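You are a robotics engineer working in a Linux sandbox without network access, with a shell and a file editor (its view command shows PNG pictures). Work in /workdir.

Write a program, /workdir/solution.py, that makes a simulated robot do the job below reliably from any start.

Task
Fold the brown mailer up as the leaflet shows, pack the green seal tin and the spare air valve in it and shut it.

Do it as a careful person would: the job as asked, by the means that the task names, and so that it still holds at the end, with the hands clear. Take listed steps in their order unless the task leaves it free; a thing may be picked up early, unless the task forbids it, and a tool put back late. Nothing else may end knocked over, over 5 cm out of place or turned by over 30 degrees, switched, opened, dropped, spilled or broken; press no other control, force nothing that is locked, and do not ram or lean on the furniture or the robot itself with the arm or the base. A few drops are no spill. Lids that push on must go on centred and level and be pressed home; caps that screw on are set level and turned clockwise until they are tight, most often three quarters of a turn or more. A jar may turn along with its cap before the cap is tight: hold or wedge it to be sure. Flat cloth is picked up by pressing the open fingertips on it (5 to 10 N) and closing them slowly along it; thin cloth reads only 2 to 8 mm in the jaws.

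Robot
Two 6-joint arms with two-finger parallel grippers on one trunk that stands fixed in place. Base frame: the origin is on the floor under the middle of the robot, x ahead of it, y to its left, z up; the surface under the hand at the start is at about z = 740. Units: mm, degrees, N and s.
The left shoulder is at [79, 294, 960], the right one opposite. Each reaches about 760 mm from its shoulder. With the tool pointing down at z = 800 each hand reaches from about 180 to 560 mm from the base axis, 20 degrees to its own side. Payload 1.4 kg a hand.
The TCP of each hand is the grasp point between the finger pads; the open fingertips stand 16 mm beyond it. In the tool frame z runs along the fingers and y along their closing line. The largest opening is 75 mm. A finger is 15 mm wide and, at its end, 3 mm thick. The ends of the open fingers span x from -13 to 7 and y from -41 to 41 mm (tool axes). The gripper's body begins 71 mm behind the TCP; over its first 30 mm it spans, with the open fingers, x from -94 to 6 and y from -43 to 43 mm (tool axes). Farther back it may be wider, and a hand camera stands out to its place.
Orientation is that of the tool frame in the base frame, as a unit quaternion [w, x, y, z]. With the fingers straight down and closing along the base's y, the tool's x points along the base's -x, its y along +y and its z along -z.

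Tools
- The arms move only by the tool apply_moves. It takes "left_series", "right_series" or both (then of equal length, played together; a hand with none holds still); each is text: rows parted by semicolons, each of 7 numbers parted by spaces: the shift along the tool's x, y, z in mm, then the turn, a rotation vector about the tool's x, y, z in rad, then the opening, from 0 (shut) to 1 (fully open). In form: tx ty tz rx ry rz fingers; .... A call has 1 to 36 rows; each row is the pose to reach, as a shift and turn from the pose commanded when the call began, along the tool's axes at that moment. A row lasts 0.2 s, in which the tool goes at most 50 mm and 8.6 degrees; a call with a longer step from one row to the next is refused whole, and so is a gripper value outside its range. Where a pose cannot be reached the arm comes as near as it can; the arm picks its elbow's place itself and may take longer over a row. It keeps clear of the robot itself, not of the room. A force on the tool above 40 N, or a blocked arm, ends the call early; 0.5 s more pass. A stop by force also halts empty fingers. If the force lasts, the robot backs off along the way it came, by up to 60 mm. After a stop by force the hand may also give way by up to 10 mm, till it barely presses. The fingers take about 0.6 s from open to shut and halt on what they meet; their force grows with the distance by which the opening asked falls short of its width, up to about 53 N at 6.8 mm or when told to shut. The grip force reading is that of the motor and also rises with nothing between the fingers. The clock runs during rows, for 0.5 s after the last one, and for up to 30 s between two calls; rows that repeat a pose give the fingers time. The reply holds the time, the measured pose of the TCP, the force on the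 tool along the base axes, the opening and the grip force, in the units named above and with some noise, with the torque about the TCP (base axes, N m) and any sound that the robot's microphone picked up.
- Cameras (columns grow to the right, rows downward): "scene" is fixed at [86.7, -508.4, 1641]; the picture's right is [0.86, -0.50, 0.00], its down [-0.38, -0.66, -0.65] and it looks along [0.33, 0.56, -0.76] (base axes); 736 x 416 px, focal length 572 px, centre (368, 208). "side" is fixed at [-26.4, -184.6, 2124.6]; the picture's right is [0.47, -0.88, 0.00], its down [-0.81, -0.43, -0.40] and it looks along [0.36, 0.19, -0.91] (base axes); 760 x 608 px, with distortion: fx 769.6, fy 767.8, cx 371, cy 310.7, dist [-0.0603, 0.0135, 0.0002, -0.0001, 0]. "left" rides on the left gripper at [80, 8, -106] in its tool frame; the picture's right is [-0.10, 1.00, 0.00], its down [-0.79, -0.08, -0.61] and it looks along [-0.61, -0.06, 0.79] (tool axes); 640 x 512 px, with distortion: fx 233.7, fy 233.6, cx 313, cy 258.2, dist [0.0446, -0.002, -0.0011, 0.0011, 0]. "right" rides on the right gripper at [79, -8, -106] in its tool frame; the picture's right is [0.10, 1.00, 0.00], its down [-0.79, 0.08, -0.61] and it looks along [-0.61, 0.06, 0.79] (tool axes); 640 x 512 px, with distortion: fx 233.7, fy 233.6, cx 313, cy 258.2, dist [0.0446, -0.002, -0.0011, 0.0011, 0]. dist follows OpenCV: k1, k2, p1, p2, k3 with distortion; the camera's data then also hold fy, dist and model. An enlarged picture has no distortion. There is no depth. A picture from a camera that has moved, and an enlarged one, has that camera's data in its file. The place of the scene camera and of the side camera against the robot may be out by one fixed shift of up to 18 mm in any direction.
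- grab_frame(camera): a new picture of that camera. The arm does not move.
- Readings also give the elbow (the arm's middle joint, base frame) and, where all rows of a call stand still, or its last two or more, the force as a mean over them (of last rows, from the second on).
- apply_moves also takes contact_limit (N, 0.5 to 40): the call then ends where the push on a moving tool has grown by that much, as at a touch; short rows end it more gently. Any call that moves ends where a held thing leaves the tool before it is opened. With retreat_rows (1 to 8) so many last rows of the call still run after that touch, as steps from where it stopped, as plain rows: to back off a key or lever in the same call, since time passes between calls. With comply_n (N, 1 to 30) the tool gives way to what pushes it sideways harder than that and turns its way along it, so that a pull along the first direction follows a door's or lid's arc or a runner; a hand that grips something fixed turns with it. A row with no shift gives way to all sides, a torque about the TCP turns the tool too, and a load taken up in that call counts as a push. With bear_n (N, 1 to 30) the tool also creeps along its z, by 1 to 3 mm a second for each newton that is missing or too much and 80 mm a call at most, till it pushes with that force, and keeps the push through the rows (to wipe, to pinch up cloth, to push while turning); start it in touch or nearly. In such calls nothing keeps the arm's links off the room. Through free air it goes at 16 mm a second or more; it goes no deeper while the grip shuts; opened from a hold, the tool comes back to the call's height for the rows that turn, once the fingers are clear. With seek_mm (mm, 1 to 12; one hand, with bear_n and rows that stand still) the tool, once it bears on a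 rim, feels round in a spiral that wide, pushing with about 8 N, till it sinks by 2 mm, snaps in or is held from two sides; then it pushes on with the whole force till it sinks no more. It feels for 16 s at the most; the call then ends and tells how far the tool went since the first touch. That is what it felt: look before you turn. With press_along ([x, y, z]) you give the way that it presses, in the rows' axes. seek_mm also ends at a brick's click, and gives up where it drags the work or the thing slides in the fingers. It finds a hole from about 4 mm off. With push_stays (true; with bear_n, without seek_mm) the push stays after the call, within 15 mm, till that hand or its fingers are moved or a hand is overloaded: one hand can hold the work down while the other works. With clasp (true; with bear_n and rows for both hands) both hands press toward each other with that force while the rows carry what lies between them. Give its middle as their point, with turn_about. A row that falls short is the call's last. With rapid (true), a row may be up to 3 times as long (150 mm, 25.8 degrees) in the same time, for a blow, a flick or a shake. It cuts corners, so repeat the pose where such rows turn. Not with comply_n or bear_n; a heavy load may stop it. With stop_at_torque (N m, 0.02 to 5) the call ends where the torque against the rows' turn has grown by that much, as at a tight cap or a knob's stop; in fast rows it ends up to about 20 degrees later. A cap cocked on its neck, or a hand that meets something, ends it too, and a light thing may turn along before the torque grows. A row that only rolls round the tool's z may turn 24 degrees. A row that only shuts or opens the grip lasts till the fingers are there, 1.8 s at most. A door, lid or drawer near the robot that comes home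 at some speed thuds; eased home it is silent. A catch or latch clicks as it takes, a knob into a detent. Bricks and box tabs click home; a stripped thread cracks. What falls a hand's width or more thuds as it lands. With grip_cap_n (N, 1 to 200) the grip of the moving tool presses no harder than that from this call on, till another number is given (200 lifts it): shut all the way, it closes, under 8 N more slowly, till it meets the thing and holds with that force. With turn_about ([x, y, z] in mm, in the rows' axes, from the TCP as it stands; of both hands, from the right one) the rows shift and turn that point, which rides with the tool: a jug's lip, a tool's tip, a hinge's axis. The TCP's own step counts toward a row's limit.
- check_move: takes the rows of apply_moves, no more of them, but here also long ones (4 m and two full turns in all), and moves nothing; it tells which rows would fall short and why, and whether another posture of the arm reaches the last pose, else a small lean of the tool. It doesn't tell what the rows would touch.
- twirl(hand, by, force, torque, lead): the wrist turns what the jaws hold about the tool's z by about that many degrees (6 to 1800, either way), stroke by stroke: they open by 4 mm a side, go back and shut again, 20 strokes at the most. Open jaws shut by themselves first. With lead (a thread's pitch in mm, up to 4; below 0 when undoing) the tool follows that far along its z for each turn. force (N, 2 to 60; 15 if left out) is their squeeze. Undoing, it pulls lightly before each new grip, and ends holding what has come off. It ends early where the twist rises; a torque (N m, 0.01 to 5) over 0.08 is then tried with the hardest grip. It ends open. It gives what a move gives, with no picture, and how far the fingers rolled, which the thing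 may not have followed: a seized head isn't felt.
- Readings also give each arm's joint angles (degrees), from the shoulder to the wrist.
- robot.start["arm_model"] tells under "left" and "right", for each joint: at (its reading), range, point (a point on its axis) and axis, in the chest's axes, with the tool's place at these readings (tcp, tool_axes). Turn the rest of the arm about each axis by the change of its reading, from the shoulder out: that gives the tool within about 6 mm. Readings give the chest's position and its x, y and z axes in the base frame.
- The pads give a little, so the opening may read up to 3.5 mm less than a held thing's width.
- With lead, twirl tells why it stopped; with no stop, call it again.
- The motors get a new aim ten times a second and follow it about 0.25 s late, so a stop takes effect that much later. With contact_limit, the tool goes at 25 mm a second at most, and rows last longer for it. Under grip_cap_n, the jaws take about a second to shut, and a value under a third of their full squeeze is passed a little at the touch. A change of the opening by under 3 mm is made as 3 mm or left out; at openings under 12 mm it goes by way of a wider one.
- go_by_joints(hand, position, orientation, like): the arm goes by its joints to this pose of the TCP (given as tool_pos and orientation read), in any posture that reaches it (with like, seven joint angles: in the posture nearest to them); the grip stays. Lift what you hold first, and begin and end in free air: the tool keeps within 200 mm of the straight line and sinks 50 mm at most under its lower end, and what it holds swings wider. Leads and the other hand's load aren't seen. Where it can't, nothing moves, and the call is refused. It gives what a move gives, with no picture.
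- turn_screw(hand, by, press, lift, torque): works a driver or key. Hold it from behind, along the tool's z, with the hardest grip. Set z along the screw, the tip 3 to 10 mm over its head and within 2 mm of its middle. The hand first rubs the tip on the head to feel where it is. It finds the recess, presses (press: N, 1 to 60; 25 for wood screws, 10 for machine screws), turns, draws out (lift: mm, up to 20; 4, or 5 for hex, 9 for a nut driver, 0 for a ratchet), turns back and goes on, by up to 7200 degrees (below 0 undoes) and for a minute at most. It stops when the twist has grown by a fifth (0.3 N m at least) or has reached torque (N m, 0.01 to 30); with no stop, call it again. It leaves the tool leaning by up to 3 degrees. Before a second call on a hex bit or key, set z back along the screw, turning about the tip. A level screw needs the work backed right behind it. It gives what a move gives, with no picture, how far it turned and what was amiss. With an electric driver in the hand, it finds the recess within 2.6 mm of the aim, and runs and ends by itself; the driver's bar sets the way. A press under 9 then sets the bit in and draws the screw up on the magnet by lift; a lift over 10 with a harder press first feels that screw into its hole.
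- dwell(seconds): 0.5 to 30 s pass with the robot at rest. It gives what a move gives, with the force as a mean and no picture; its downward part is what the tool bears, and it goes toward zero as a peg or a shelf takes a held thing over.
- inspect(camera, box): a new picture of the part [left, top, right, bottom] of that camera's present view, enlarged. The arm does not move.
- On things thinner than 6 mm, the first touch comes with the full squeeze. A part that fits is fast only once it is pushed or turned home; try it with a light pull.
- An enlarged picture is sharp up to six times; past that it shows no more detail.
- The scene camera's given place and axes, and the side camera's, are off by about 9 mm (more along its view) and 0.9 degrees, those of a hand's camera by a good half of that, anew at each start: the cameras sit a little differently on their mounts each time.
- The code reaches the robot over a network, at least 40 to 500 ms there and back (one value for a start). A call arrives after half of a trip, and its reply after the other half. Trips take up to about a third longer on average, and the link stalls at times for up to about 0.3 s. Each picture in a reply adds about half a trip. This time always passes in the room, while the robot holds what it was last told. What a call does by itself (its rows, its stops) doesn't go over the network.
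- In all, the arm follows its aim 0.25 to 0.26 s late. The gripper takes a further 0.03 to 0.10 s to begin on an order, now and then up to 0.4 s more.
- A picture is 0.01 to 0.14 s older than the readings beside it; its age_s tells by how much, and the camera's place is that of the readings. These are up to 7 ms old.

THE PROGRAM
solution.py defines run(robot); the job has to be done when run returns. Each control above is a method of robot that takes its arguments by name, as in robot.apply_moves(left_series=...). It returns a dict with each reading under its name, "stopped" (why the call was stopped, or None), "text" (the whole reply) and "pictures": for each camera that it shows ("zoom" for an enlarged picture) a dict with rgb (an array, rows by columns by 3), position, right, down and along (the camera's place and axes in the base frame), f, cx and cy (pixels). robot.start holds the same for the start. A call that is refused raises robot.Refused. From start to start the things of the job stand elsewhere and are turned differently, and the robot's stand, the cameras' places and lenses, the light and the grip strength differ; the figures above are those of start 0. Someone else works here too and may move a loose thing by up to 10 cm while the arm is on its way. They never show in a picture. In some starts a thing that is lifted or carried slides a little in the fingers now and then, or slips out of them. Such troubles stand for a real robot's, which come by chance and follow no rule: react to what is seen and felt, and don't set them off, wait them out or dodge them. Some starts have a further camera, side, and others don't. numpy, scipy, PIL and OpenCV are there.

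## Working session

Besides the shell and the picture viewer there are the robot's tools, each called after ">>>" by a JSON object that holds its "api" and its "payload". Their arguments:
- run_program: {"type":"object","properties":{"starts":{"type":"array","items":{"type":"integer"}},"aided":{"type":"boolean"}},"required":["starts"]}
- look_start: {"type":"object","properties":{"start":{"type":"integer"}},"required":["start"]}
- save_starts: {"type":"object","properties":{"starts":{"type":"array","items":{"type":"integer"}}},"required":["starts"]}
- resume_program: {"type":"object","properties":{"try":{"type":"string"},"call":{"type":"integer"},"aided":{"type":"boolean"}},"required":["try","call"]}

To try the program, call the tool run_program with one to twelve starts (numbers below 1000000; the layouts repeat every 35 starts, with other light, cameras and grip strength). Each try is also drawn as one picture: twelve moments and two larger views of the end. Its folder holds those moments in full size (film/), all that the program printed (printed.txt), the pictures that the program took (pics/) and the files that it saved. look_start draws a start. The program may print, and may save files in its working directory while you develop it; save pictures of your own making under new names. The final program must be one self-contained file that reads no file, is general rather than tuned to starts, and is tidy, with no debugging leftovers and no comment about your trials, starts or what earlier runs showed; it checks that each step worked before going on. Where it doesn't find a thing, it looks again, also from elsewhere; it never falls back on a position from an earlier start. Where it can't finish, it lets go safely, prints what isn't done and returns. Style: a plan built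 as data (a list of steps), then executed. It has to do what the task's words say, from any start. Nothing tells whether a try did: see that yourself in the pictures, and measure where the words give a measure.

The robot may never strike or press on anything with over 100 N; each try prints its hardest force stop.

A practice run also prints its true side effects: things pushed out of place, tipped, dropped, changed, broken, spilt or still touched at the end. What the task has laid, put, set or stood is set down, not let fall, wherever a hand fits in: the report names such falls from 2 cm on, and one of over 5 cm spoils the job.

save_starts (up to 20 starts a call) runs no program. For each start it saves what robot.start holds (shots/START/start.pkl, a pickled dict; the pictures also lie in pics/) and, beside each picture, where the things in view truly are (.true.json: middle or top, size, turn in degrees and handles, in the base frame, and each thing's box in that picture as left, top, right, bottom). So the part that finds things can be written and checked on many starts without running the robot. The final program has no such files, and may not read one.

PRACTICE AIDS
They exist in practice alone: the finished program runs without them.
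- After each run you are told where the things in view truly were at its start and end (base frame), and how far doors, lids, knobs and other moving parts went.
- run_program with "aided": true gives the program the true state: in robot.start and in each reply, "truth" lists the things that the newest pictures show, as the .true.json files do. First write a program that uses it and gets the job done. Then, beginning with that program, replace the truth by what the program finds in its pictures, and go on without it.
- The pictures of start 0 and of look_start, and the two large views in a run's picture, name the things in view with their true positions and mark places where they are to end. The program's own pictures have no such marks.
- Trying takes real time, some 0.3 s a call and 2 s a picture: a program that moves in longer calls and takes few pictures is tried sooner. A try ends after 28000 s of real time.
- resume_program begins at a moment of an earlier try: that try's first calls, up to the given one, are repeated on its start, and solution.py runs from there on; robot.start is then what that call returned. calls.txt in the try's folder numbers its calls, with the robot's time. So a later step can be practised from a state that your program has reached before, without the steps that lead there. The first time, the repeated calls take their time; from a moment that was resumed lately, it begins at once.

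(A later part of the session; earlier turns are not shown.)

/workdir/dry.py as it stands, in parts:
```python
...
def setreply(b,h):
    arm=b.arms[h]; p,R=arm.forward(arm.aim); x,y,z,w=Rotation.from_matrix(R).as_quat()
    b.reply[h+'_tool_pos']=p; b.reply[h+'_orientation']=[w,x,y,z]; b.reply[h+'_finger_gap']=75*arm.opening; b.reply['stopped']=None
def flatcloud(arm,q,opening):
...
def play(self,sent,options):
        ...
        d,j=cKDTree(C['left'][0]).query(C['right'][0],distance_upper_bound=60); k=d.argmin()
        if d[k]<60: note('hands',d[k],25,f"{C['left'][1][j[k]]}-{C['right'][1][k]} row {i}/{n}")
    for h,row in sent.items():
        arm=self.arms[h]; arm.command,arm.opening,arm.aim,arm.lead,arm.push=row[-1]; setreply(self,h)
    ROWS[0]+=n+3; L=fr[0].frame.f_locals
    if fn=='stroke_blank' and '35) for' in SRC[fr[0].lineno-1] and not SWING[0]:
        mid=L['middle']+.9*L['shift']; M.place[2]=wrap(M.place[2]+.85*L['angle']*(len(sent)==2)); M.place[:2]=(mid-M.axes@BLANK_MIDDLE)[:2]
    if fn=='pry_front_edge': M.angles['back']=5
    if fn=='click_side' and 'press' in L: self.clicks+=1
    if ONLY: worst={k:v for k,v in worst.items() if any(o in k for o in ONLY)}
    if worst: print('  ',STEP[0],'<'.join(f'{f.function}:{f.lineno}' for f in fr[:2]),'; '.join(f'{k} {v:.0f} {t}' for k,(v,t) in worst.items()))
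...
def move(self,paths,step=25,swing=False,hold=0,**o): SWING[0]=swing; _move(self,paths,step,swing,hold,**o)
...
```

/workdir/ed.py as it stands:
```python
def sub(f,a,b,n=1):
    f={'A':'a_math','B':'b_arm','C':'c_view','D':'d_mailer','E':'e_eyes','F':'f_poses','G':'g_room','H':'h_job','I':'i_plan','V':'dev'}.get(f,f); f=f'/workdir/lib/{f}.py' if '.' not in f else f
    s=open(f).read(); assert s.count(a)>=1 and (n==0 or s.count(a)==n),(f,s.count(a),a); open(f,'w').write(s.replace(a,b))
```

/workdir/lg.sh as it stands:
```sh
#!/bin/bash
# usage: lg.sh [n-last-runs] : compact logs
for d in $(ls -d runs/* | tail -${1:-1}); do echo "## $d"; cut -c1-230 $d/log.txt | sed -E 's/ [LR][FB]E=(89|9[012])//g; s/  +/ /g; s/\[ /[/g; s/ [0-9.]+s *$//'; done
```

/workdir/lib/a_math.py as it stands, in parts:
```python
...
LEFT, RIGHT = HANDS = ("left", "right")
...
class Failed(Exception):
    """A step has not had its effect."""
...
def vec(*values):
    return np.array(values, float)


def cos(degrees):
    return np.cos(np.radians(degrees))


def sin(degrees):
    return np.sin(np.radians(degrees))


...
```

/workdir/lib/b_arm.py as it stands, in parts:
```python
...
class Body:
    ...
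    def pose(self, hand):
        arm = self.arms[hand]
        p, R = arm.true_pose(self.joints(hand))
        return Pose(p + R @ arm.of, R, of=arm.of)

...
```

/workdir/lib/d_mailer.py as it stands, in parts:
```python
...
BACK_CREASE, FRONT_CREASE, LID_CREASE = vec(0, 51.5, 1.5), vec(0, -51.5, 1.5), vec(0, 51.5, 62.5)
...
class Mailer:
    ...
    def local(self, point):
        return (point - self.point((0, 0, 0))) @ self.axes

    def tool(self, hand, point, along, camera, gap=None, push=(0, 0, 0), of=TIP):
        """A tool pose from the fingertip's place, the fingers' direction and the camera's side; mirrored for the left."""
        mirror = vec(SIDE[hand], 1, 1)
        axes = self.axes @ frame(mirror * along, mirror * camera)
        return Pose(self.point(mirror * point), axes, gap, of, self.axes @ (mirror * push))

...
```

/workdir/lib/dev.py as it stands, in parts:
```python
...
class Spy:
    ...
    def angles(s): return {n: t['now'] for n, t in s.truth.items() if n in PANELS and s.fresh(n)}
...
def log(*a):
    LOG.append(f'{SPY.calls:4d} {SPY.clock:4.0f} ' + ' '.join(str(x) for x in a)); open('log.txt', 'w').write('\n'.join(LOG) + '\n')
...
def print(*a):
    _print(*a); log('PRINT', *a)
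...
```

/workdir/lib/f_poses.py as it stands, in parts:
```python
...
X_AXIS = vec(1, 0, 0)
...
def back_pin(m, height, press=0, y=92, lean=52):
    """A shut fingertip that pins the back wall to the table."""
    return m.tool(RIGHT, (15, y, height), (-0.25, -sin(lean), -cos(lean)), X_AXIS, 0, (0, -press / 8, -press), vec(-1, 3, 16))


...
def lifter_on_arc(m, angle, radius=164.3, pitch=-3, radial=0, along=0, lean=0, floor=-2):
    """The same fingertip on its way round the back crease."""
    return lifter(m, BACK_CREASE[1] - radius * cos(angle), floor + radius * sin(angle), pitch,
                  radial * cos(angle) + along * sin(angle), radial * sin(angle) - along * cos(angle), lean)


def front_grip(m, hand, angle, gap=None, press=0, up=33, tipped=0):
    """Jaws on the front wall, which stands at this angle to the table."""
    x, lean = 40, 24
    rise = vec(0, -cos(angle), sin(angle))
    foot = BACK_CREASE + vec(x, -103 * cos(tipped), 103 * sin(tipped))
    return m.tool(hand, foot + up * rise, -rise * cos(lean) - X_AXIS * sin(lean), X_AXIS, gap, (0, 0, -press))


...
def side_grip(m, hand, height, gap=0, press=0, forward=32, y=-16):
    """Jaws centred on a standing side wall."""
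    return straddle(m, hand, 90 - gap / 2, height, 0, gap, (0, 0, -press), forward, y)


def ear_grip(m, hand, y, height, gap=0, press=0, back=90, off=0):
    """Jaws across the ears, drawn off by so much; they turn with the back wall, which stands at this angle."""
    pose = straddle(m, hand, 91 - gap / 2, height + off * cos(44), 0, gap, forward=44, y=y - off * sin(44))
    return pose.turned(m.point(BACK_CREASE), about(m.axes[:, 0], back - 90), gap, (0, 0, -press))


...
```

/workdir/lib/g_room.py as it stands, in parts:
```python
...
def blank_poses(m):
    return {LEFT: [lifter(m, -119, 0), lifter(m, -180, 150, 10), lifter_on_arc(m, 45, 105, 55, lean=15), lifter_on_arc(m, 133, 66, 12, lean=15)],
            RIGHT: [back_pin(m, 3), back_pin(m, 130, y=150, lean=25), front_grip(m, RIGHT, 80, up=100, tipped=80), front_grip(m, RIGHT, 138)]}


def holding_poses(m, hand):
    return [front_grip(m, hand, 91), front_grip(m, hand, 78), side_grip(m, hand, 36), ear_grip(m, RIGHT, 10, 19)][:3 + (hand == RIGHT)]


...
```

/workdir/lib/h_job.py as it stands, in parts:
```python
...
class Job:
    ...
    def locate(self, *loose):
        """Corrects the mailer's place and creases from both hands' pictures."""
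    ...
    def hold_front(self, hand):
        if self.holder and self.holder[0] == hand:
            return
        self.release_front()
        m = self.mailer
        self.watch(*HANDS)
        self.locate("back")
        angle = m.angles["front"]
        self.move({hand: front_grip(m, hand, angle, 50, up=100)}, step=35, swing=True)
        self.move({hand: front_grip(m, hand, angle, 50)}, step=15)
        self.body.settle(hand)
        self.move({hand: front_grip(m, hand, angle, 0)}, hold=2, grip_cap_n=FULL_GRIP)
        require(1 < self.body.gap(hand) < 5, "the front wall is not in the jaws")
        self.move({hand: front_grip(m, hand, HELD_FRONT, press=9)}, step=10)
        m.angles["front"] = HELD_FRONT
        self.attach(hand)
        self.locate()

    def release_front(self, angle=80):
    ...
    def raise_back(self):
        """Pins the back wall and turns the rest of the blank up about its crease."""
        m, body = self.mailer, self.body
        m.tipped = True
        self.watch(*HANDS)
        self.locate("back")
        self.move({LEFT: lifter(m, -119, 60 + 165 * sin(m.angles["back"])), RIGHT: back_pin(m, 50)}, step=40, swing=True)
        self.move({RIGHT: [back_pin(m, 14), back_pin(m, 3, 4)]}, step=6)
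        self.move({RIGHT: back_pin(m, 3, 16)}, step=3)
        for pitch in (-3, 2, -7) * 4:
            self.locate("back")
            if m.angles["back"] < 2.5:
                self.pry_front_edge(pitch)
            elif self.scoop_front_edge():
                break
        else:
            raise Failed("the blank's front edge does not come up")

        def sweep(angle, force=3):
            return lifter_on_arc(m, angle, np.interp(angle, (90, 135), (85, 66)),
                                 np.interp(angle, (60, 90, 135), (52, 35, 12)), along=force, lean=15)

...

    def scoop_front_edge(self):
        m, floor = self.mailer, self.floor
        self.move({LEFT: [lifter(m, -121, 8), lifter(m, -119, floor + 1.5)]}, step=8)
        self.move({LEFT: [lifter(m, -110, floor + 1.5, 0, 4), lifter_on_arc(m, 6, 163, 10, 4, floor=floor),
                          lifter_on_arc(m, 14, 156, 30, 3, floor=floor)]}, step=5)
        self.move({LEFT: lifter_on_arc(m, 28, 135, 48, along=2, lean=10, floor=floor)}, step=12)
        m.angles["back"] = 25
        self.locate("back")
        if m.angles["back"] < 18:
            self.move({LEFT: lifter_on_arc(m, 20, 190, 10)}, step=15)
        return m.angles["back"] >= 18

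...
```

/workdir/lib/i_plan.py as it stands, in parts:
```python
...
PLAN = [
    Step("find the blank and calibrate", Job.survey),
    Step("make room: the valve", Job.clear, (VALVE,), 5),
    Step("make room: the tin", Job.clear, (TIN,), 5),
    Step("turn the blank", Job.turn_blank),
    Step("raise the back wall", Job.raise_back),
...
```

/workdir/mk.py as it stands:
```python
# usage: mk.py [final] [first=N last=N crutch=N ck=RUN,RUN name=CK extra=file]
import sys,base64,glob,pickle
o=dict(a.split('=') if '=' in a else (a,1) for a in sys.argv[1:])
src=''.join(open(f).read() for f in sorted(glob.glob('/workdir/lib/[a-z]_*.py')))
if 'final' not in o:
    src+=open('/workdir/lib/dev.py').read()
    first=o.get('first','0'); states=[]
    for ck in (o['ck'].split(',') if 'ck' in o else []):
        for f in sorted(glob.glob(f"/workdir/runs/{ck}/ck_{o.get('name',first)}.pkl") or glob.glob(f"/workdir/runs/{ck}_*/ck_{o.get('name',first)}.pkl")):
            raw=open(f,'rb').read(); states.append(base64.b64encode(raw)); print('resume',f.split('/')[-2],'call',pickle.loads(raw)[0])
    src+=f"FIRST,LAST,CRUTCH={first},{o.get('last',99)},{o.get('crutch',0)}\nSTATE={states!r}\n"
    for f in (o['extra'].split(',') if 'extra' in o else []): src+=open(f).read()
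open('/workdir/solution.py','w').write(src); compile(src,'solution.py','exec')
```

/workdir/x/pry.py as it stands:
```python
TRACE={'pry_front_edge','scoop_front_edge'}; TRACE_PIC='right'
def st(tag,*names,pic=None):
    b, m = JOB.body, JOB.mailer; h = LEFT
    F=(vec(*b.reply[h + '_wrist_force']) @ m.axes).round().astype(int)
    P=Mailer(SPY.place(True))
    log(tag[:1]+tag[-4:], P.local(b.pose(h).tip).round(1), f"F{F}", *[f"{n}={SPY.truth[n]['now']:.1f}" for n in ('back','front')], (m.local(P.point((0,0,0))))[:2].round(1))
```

```bash
cd /workdir && ./lg.sh
```

```text
## runs/099_start17
 104 175 == 4 raise the back wall
 107 177 loc raise_back:1855 [405 -46 -174] err [-2.3 -1.2 0.8] back=-0(-0) mis 0.01
 112 186 loc raise_back:1861 [405 -46 -174] err [-3.2 -2. 0.7] back=-0(-2) mis 0.00
 114 190 p1866 [30.3 -116.8 0.7] F[1 0 3] back=-0.0 front=0.0 [-3.4 -1.6]
 116 192 p1868 [25.5 -108.8 0.3] F[1 -7 4] back=-0.0 front=-0.0 [-3.4 -1.6]
 118 193 p1869 [25.4 -107.2 0. ] F[4 -13 4] back=-0.0 front=-0.0 [-3.4 -1.6]
 120 195 p1870 [24.2 -106.5 14. ] F[-2 -4 -4] back=3.8 front=1.8 [-3.4 -1.6]
 122 197 p1872 [24.6 -105.7 20.2] F[-7 0 -2] back=5.4 front=2.6 [-3.4 -1.6]
 124 198 p1872 [24.8 -104.1 33.4] F[-7 1 -1] back=9.4 front=4.0 [-3.4 -1.6]
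 126 201 p1872 [23.5 -80.8 66. ] F[-5 5 -2] back=0.0 front=0.2 [-3.4 -1.6]
 128 203 p1872 [27.8 -74.2 94.9] F[-5 4 -1] back=0.0 front=0.2 [-3.4 -1.6]
 130 206 p1873 [29.8 -117.5 44.4] F[5 -5 1] back=0.0 front=0.2 [-3.4 -1.6]
 132 206 loc raise_back:1861 [405 -46 -174] err [-3.4 -2.2 0.8] back=0(-2) mis 0.00
 134 209 p1866 [32.7 -117. -0.2] F[1 0 4] back=0.0 front=0.2 [-3.7 -1.8]
 136 211 p1868 [29.4 -108.6 0.8] F[1 -5 2] back=-0.0 front=-0.0 [-3.7 -1.8]
 138 213 p1869 [29.2 -107.2 0.4] F[-3 -9 5] back=-0.0 front=-0.0 [-3.7 -1.8]
 140 215 p1870 [28.4 -106.5 12.9] F[0 -7 -4] back=3.3 front=1.5 [-3.7 -1.8]
 142 217 p1872 [28.3 -106.2 19.7] F[-7 1 -2] back=5.3 front=2.2 [-3.7 -1.8]
 144 218 p1872 [28.4 -104.4 33.2] F[-6 0 -2] back=9.4 front=3.8 [-3.7 -1.8]
 146 221 p1872 [24.6 -81.5 67.4] F[-5 5 -2] back=0.1 front=0.1 [-3.8 -2.8]
 148 223 p1872 [28.9 -75.1 93. ] F[-5 4 -2] back=0.1 front=0.1 [-3.8 -2.8]
 150 226 p1873 [30.5 -115.1 43.4] F[4 -5 2] back=0.1 front=0.1 [-3.8 -2.8]
 150 226 PRINT raise the back wall: end
 154 233 PRINT NOT DONE 4 raise the back wall
```

```bash
cd /workdir && ls src | tr '\n' ' '; for r in $(ls -d runs/0[0-3]* | head -40); do echo -n "$(basename $r): "; head -c 0 $r/printed.txt; wc -l < $r/printed.txt; done | tr '\n' ' '; grep -l -i "pad" src/*.py | head; grep -h -i "^#\|# " src/x[0-9].py src/x1[0-9].py 2>/dev/null | cut -c1-160 | head -40
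```

```text
base0.py common.py e1.py e2.py e3.py e4.py e5.py e6.py kin.py x1.py x10.py x11.py x12.py x13.py x14.py x15.py x16.py x17.py x18.py x19.py x2.py x20.py x21.py x22.py x23.py x24.py x25.py x26.py x27.py x28.py x3.py x4.py x5.py x6.py x7.py x8.py x9.py 003_start1: 26 004_start21: 0 005_start23: 101 006_start1: 25 007_start2: 32 008_start2: 35 009_start2: 17 010_start2: 18 011_start2: 4 012_start2: 4 013_start2: 4 014_start2: 5 015_start2: 5 016_start2: 14 017_start1: 14 018_start16: 11 018_start2: 11 019_start1: 17 019_start16: 19 020_start1: 26 020_start16: 22 020_start2: 20 021_start2: 17 021_start5: 18 022_start5: 7 023_start5: 26 024_start3: 20 024_start5: 21 025_start5: 5 026_start3: 0 026_start5: 0 027_start2: 14 027_start3: 14 027_start5: 14 028_start5: 13 029_start5: 12 030_start5: 13 031_start5: 17 032_start17: 22 033_start17: 11 
```

```bash
cd /workdir && cat > x/p2.py <<'EOF'
def lifter(m, y, height, pitch=-3, inward=0, press=0, lean=0):
    along = (-sin(lean), sin(pitch) * cos(lean), -cos(pitch) * cos(lean))
    return m.tool(RIGHT, (25, y, height), along, X_AXIS, 70, (0, inward, -press), vec(-1, 35, 16))
def raise_back(self):
    m, body = self.mailer, self.body
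    self.locate("back")
    self.move({LEFT: lifter(m, -125, 40, 8)})
    for pitch in (8,):
        self.pry_front_edge(pitch)
    raise Failed('end')
def pry_front_edge(self, pitch):
    m = self.mailer
    self.move({LEFT: [lifter(m, -123, 10, pitch), lifter(m, -123, -2, pitch, press=2)]}, step=6)
    floor = m.local(self.body.pose(LEFT).tip)[2]
    self.move({LEFT: lifter(m, -113, floor - 2, pitch, 3, 4)}, step=3)
    self.move({LEFT: lifter(m, -113, floor - 3, pitch, 8, 6)}, step=3)
    self.move({LEFT: lifter_on_arc(m, 2, pitch=pitch, radial=8, floor=floor)}, step=3)
    for angle in (6, 10, 15, 20, 26, 32):
        self.move({LEFT: lifter_on_arc(m, angle, pitch=pitch, radial=8, floor=floor)}, step=6)
    self.move({LEFT: [lifter_on_arc(m, 16, pitch=10, radial=4, floor=floor), lifter_on_arc(m, 12, 182, floor=floor)]}, step=12)
    self.floor = floor
Job.pry_front_edge = pry_front_edge; PLAN[4].action = raise_back; PLAN[4].tries = 1
EOF
python3 mk.py first=4 last=5 crutch=1 ck=099_start17 name=pin extra=x/pry.py,x/p2.py
```

```text
resume 099_start17 call 110
```

>>> {"api": "resume_program", "payload": {"try": "099_start17", "call": 110, "aided": true}}

```text
start 17: the program ran to its end; ended at 217 s after 29 calls; force stops 0; side effects: none; picture: runs/100_start17/film.png
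truly, at the start (base frame, mm): brown mailer middle [478.0, 32.0, 741.0], turned -171.0 degrees; green seal tin middle [373.0, 213.0, 748.0], turned -3.0 degrees; brown mailer inside top [479.0, 28.0, 743.0], turned -171.0 degrees; spare air valve middle [382.0, -257.0, 749.0], turned 108.0 degrees; brown mailer right front ear middle [355.0, 95.0, 741.0], turned to -0.0 degrees (shut 90.0, open 0.0); brown mailer right lid wing middle [400.0, -144.0, 741.0], turned to 0.0 degrees (shut 90.0, open 0.0); brown mailer right back ear middle [379.0, -64.0, 741.0], turned to 0.0 degrees (shut 90.0, open 0.0); brown mailer front wall middle [466.0, 113.0, 741.0], turned to 0.0 degrees (shut 90.0, open 0.0); brown mailer right inner wall middle [290.0, 3.0, 741.0], turned to -0.0 degrees (shut 90.0, open 0.0); brown mailer right wall top middle [322.0, 8.0, 741.0], turned to -0.0 degrees (shut 90.0, open 0.0); brown mailer right outer wall middle [356.0, 13.0, 741.0], turned to -0.0 degrees (shut 90.0, open 0.0); brown mailer lid middle [503.0, -128.0, 741.0], turned to -0.0 degrees (shut 90.0, open 0.0); brown mailer back wall middle [491.0, -49.0, 741.0], turned to -0.0 degrees (shut 90.0, open 0.0); brown mailer tuck flap middle [515.0, -204.0, 741.0], turned to -0.0 degrees (shut 90.0, open 0.0); brown mailer left front ear middle [577.0, 129.0, 741.0], turned to -0.0 degrees (shut 90.0, open 0.0); brown mailer left outer wall middle [601.0, 51.0, 741.0], turned to -0.0 degrees (shut 90.0, open 0.0)
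truly, at the end (base frame, mm): brown mailer middle [405.0, -88.0, 743.0], turned -175.0 degrees; green seal tin middle [393.0, 300.0, 748.0], turned -5.0 degrees; brown mailer inside top [406.0, -92.0, 744.0], turned -175.0 degrees; spare air valve middle [378.0, -429.0, 749.0], turned 178.0 degrees; brown mailer back wall middle [412.0, -170.0, 742.0], turned to 2.1 degrees (shut 90.0, open 0.0); brown mailer lid middle [419.0, -250.0, 742.0], turned to -0.9 degrees (shut 90.0, open 0.0); brown mailer right back ear middle [300.0, -177.0, 742.0], turned to -0.0 degrees (shut 90.0, open 0.0); brown mailer right lid wing middle [315.0, -258.0, 742.0], turned to -0.0 degrees (shut 90.0, open 0.0); brown mailer tuck flap middle [425.0, -326.0, 742.0], turned to 0.0 degrees (shut 90.0, open 0.0); brown mailer front wall middle [398.0, -6.0, 745.0], turned to 0.2 degrees (shut 90.0, open 0.0); brown mailer left lid wing middle [523.0, -241.0, 742.0], turned to 0.9 degrees (shut 90.0, open 0.0); brown mailer left back ear middle [524.0, -159.0, 742.0], turned to 0.6 degrees (shut 90.0, open 0.0); brown mailer right outer wall middle [282.0, -98.0, 743.0], turned to 0.1 degrees (shut 90.0, open 0.0); brown mailer right front ear middle [286.0, -17.0, 745.0], turned to 0.1 degrees (shut 90.0, open 0.0); brown mailer right wall top middle [248.0, -101.0, 743.0], turned to -0.5 degrees (shut 90.0, open 0.0); brown mailer left outer wall middle [529.0, -78.0, 743.0], turned to 0.0 degrees (shut 90.0, open 0.0)
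truly, parts that move: brown mailer right front ear turns from 90 (shut) to 0 (open) degrees: -0 at the start, -0 to 0.1 on the way, 0.1 at the end; brown mailer right lid wing turns from 90 (shut) to 0 (open) degrees: 0 at the start, 0 to 0 on the way, -0 at the end; brown mailer right back ear turns from 90 (shut) to 0 (open) degrees: 0 at the start, 0 to 0.1 on the way, -0 at the end; brown mailer front wall turns from 90 (shut) to 0 (open) degrees: 0 at the start, 0 to 6.8 on the way, 0.2 at the end; brown mailer right inner wall turns from 90 (shut) to 0 (open) degrees: -0 at the start, -0 to -0 on the way, -0 at the end; brown mailer right wall top turns from 90 (shut) to 0 (open) degrees: -0 at the start, -0.5 to -0 on the way, -0.5 at the end; brown mailer right outer wall turns from 90 (shut) to 0 (open) degrees: -0 at the start, -0 to 0.1 on the way, 0.1 at the end; brown mailer lid turns from 90 (shut) to 0 (open) degrees: -0 at the start, -0.9 to 0.4 on the way, -0.9 at the end
raise the back wall: end
NOT DONE 4 raise the back wall
```

```bash
cd /workdir && ./lg.sh
```

```text
## runs/100_start17
 110 186 == 4 raise the back wall
 112 186 loc raise_back:1856 [405 -46 -174] err [-3.4 -2.1 0.8] back=-0(-2) mis 0.00
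 115 191 p1863 [32.2 -117.3 -0.1] F[2 -2 3] back=-0.0 front=0.0 [-3.6 -1.7]
 117 193 p1865 [30. -109.2 1.3] F[2 -6 2] back=-0.0 front=-0.0 [-3.6 -1.7]
 119 195 p1866 [29.6 -107.7 0.8] F[5 -13 5] back=-0.0 front=-0.0 [-3.6 -1.7]
 121 196 p1867 [28.7 -106.6 13.4] F[-1 -8 -4] back=3.4 front=1.1 [-3.6 -1.7]
 123 198 p1869 [29.2 -105.6 24.4] F[-3 -5 -3] back=6.6 front=2.7 [-3.6 -1.7]
 125 200 p1869 [28.9 -104.1 34.5] F[-1 -8 -5] back=9.6 front=4.2 [-3.6 -1.7]
 127 202 p1869 [28.8 -101.4 47.1] F[0 -6 -3] back=13.6 front=5.9 [-3.6 -1.7]
 129 204 p1869 [29.1 -96.5 60.6] F[-1 -7 -2] back=18.2 front=6.8 [-3.6 -1.7]
 131 206 p1869 [20.5 -67.1 77.6] F[0 -1 -3] back=0.9 front=0.2 [-3.7 -2.7]
 133 207 p1869 [23.6 -59.4 91.9] F[4 -5 -1] back=0.9 front=0.2 [-3.7 -2.7]
 135 210 p1870 [29.8 -116.9 42.1] F[3 -5 1] back=0.9 front=0.2 [-3.7 -2.7]
 135 210 PRINT raise the back wall: end
 139 217 PRINT NOT DONE 4 raise the back wall
```

```bash
cd /workdir && python3 - <<'EOF'
s=open('x/p2.py').read()
s=s.replace("self.move({LEFT: lifter(m, -125, 40, 8)})","self.move({LEFT: lifter(m, -125, 40, 8), RIGHT: back_pin(m, 3, 20)}, step=12)")
s=s.replace("pitch, 8, 6)","pitch, 12, 7)").replace("radial=8","radial=12")
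s=s.replace("for angle in (6, 10, 15, 20, 26, 32):\n        self.move({LEFT: lifter_on_arc(m, angle, pitch=pitch,","for angle in (8, 15, 20, 26, 32, 38):\n        self.move({LEFT: lifter_on_arc(m, angle, pitch=pitch + angle * 0.8,")
open('x/p3.py','w').write(s)
EOF
python3 mk.py first=4 last=5 crutch=1 ck=099_start17 name=pin extra=x/pry.py,x/p3.py
```

```text
resume 099_start17 call 110
```

>>> {"api": "resume_program", "payload": {"try": "099_start17", "call": 110, "aided": true}}

```text
start 17: the program ran to its end; ended at 219 s after 29 calls; force stops 0; side effects: none; picture: runs/101_start17/film.png
truly, at the start (base frame, mm): brown mailer middle [478.0, 32.0, 741.0], turned -171.0 degrees; green seal tin middle [373.0, 213.0, 748.0], turned -3.0 degrees; brown mailer inside top [479.0, 28.0, 743.0], turned -171.0 degrees; spare air valve middle [382.0, -257.0, 749.0], turned 108.0 degrees; brown mailer right front ear middle [355.0, 95.0, 741.0], turned to -0.0 degrees (shut 90.0, open 0.0); brown mailer right lid wing middle [400.0, -144.0, 741.0], turned to 0.0 degrees (shut 90.0, open 0.0); brown mailer right back ear middle [379.0, -64.0, 741.0], turned to 0.0 degrees (shut 90.0, open 0.0); brown mailer front wall middle [466.0, 113.0, 741.0], turned to 0.0 degrees (shut 90.0, open 0.0); brown mailer right inner wall middle [290.0, 3.0, 741.0], turned to -0.0 degrees (shut 90.0, open 0.0); brown mailer right wall top middle [322.0, 8.0, 741.0], turned to -0.0 degrees (shut 90.0, open 0.0); brown mailer right outer wall middle [356.0, 13.0, 741.0], turned to -0.0 degrees (shut 90.0, open 0.0); brown mailer lid middle [503.0, -128.0, 741.0], turned to -0.0 degrees (shut 90.0, open 0.0); brown mailer back wall middle [491.0, -49.0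, 741.0], turned to -0.0 degrees (shut 90.0, open 0.0); brown mailer tuck flap middle [515.0, -204.0, 741.0], turned to -0.0 degrees (shut 90.0, open 0.0); brown mailer left front ear middle [577.0, 129.0, 741.0], turned to -0.0 degrees (shut 90.0, open 0.0); brown mailer left outer wall middle [601.0, 51.0, 741.0], turned to -0.0 degrees (shut 90.0, open 0.0)
truly, at the end (base frame, mm): brown mailer middle [400.0, -91.0, 745.0], turned -175.0 degrees; green seal tin middle [393.0, 300.0, 748.0], turned -5.0 degrees; brown mailer inside top [400.0, -95.0, 746.0], turned -175.0 degrees; spare air valve middle [378.0, -429.0, 749.0], turned 178.0 degrees; brown mailer back wall middle [407.0, -172.0, 744.0], turned to 9.2 degrees (shut 90.0, open 0.0); brown mailer lid middle [414.0, -252.0, 751.0], turned to -0.4 degrees (shut 90.0, open 0.0); brown mailer right back ear middle [295.0, -180.0, 744.0], turned to -0.0 degrees (shut 90.0, open 0.0); brown mailer right lid wing middle [310.0, -261.0, 751.0], turned to 0.0 degrees (shut 90.0, open 0.0); brown mailer tuck flap middle [420.0, -328.0, 758.0], turned to 0.0 degrees (shut 90.0, open 0.0); brown mailer front wall middle [393.0, -10.0, 751.0], turned to 1.1 degrees (shut 90.0, open 0.0); brown mailer left lid wing middle [518.0, -243.0, 752.0], turned to 0.9 degrees (shut 90.0, open 0.0); brown mailer left back ear middle [519.0, -161.0, 744.0], turned to 0.2 degrees (shut 90.0, open 0.0); brown mailer right outer wall middle [276.0, -101.0, 745.0], turned to 0.0 degrees (shut 90.0, open 0.0); brown mailer right front ear middle [281.0, -20.0, 751.0], turned to -0.0 degrees (shut 90.0, open 0.0); brown mailer right wall top middle [243.0, -104.0, 745.0], turned to -0.3 degrees (shut 90.0, open 0.0); brown mailer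 left outer wall middle [523.0, -80.0, 745.0], turned to 0.3 degrees (shut 90.0, open 0.0)
truly, parts that move: brown mailer right front ear turns from 90 (shut) to 0 (open) degrees: -0 at the start, -0 to -0 on the way, -0 at the end; brown mailer right lid wing turns from 90 (shut) to 0 (open) degrees: 0 at the start, 0 to 0.1 on the way, 0 at the end; brown mailer right back ear turns from 90 (shut) to 0 (open) degrees: 0 at the start, 0 to 0.1 on the way, -0 at the end; brown mailer front wall turns from 90 (shut) to 0 (open) degrees: 0 at the start, 0 to 7.4 on the way, 1.1 at the end; brown mailer right inner wall turns from 90 (shut) to 0 (open) degrees: -0 at the start, -0 to -0 on the way, -0 at the end; brown mailer right wall top turns from 90 (shut) to 0 (open) degrees: -0 at the start, -0.3 to -0 on the way, -0.3 at the end; brown mailer right outer wall turns from 90 (shut) to 0 (open) degrees: -0 at the start, -0 to 0.8 on the way, 0 at the end; brown mailer lid turns from 90 (shut) to 0 (open) degrees: -0 at the start, -0.4 to 0.5 on the way, -0.4 at the end
raise the back wall: end
NOT DONE 4 raise the back wall
```

```bash
cd /workdir && ./lg.sh
```

```text
## runs/101_start17
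 110 186 == 4 raise the back wall
 112 186 loc raise_back:1856 [405 -46 -174] err [-3.6 -2.4 0.7] back=-0(-2) mis 0.00
 115 191 p1863 [32. -117.6 -0.1] F[0 -1 3] back=-0.0 front=0.0 [-3.9 -2. ]
 117 193 p1865 [29.9 -109.3 0.3] F[-4 -2 2] back=-0.0 front=-0.0 [-3.9 -2. ]
 119 195 p1866 [28.9 -106.5 0.1] F[1 -12 4] back=-0.0 front=-0.0 [-3.9 -2. ]
 121 197 p1867 [29.2 -104.7 14.3] F[-5 -6 -5] back=4.1 front=1.1 [-4.3 -1. ]
 123 199 p1869 [28.6 -104.1 28.8] F[-7 -2 -1] back=8.3 front=3.6 [-4.3 -1. ]
 125 201 p1869 [28.8 -100.8 46.7] F[-7 -3 -1] back=13.3 front=6.4 [-4.3 -1. ]
 127 203 p1869 [29. -96.8 59.5] F[-6 -2 0] back=17.7 front=7.2 [-4.3 -1. ]
 129 205 p1869 [29.4 -91.3 74.3] F[-6 -3 0] back=23.2 front=7.4 [-4.3 -1. ]
 131 207 p1869 [29.5 -84. 87.9] F[-6 -2 1] back=28.7 front=7.4 [-4.3 -1. ]
 133 208 p1869 [29.8 -76.4 99.7] F[-6 -3 2] back=33.6 front=7.4 [-4.3 -1. ]
 135 211 p1870 [30.5 -117. 42.4] F[6 -6 2] back=11.3 front=1.2 [-4.3 -1. ]
 135 211 PRINT raise the back wall: end
 139 218 PRINT NOT DONE 4 raise the back wall
```

```bash
cd /workdir && cat > /tmp/e.py <<'EOF'
from ed import sub
s=open('lib/f_poses.py').read()
a=s.index('def lifter('); b=s.index('def front_grip')
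s=s[:a]+'''def lifter(m, y, height, pitch=-3, inward=0, press=0, lean=0, gap=0):
    """A fingertip at the blank's front edge: of shut jaws the inner one's back, of open jaws the outer one's pad."""
    along = (-sin(lean), sin(pitch) * cos(lean), -cos(pitch) * cos(lean))
    return m.tool(RIGHT, (25, y, height), along, X_AXIS, gap, (0, inward, -press), vec(-1, gap / 2 or -3, 16))


def lifter_on_arc(m, angle, radius=164.3, pitch=-3, radial=0, along=0, lean=0, floor=-2, gap=0):
    """The same fingertip on its way round the back crease."""
    return lifter(m, BACK_CREASE[1] - radius * cos(angle), floor + radius * sin(angle), pitch,
                  radial * cos(angle) + along * sin(angle), radial * sin(angle) - along * cos(angle), lean, gap)


'''+s[b:]
open('lib/f_poses.py','w').write(s)
s=open('lib/h_job.py').read()
a=s.index('    def pry_front_edge'); b=s.index('    def scoop_front_edge')
s=s[:a]+'''    def pry_front_edge(self, force):
        """Lifts the front edge by the friction of a pad that pushes against it, so that it stays off the table."""
        m = self.mailer

        def flat(y, height, inward=0, press=0):
            return lifter(m, y, height, 8, inward, press, gap=70)

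        def lifted(angle, push, radius=164.3):
            return lifter_on_arc(m, angle, radius, 8 + 0.8 * angle, push, floor=self.floor, gap=70)

        self.move({LEFT: flat(-124, 25)}, step=15)
        self.move({LEFT: [flat(-124, 10), flat(-124, -2, press=2)]}, step=6)
        self.floor = m.local(self.body.pose(LEFT).tip)[2]
        self.move({LEFT: [flat(-113, self.floor - 2, 3, 4), flat(-113, self.floor - 3, force, 7), lifted(2, force)]}, step=3)
        self.move({LEFT: [lifted(angle, force) for angle in (8, 15, 22, 29, 36)]}, step=6)
        self.move({LEFT: [lifted(26, 6), lifted(16, 3), lifted(12, 0, 182)]}, step=10)

'''+s[b:]
open('lib/h_job.py','w').write(s)
sub('H','''        for pitch in (-3, 2, -7) * 4:
            self.locate("back")
            if m.angles["back"] < 2.5:
                self.pry_front_edge(pitch)
''','''        for force in (12, 12, 14, 10, 14, 12, 12):
            self.locate("back")
            if m.angles["back"] < 3.5:
                self.pry_front_edge(force)
''')
sub('H','back_pin(m, 3, 16)','back_pin(m, 3, 19)')
sub('H','''        self.move({LEFT: [lifter(m, -121, 8), lifter(m, -119, floor + 1.5)]}, step=8)
''','''        self.move({LEFT: lifter(m, -130, 25)}, step=15, hold=2)
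        self.move({LEFT: [lifter(m, -123, 8), lifter(m, -119, floor + 1.5)]}, step=8)
''')
sub('G','LEFT: [lifter(m, -119, 0), ','LEFT: [lifter(m, -125, 0), lifter_on_arc(m, 12, 182, 18, gap=70), lifter_on_arc(m, 36, pitch=37, gap=70), ')
sub('G','''    return [front_grip(m, hand, 91), front_grip(m, hand, 78), side_grip(m, hand, 36), ear_grip(m, RIGHT, 10, 19)][:3 + (hand == RIGHT)]''','''    return [front_grip(m, hand, 91), front_grip(m, hand, 78), ear_grip(m, RIGHT, 10, 19) if hand == RIGHT else side_grip(m, hand, 36)]''')
sub('H','''        self.release_front()
        m = self.mailer
''','''        self.release_front()
        m = self.mailer
''')
EOF
PYTHONPATH=. python3 /tmp/e.py; sed -i "s/if fn=='click_side' and 'press' in L: self.clicks+=1/if fn=='click_side' and 'squeeze' in L: self.clicks+=1/; s/    setreply_dummy//" dry.py; sed -i "s/b.reply\[h+'_finger_gap'\]=75\*arm.opening;/b.reply[h+'_finger_gap']=max(8,75*arm.opening);/" dry.py; ONLY="leaf J hands trunk swing table" python3 dry.py 4 5 17 8 2 18
```

```text
layout 17 edge 249.0 {'tin': (array([373., 213.]), -3.0), 'valve': (array([ 382., -257.]), 108.0)} (array([633., 244., 740.]), -6)
   4 raise_back:1365 rtable 10 carriage
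   4 raise_back:1366 rtable 10 carriage
   4 raise_back:1381 hands 22 finger-finger row 8/9
   time 169
layout 8 edge 150.0 {'tin': (array([231., 227.]), -59.0), 'valve': (array([ 278., -334.]), -161.0)} (array([435., 130., 740.]), -9)
   4 raise_back:1365 rtable 10 carriage
   4 raise_back:1366 rtable 10 carriage
   4 raise_back:1381 hands 22 finger-finger row 8/9
   time 173
layout 2 edge 156.0 {'tin': (array([331., 299.]), -179.0), 'valve': (array([ 314., -303.]), 92.0)} (array([500., 126., 740.]), 5)
   4 raise_back:1365 rtable 10 carriage
   4 raise_back:1366 rtable 10 carriage
   4 raise_back:1381 hands 22 finger-finger row 8/9
   time 172
layout 18 edge 192.0 {'tin': (array([311., 140.]), -163.0), 'valve': (array([ 452., -477.]), -10.0)} (array([538., 102., 740.]), -1)
   4 raise_back:1365 rtable 10 carriage
   4 raise_back:1366 rtable 10 carriage
   4 raise_back:1381 hands 22 finger-finger row 8/9
   time 183
```

```bash
cd /workdir && python3 mk.py && cat > sm.py <<'EOF'
# usage: sm.py RUN : the troubles of each try
import sys,glob,re
for d in sorted(glob.glob(f'runs/{sys.argv[1]}*')):
    L=open(d+'/log.txt').read().split('\n'); out=[]; step=''
    for l in L:
        l=re.sub(r' +',' ',l).replace('[ ','[').strip()
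        if ' == ' in l: step=l.split(' == ')[1].split()[0]+'@'+l.split()[0]; continue
        if any(k in l for k in ('STOP','PRINT','SHORT','LIMIT','FITFAIL','thud','crack')) or ('BAD' in l and len(sys.argv)>2):
            l=re.sub(r' [LR][FB]E=(89|9[012])| [LR]O=90| [LR]T=8\d(\(.\d+\))?| [LR]I=(9\d|10\d)| \(the readings.*| [0-9.]+s','',l)
            out.append(f'  [{step}] {l[:170]}')
    print(d.split('/')[1],f"bad {sum('BAD' in l for l in L)}"); print('\n'.join(out[:int(sys.argv[2]) if len(sys.argv)>2 else 8]))
EOF
```

```text
(no output)
```

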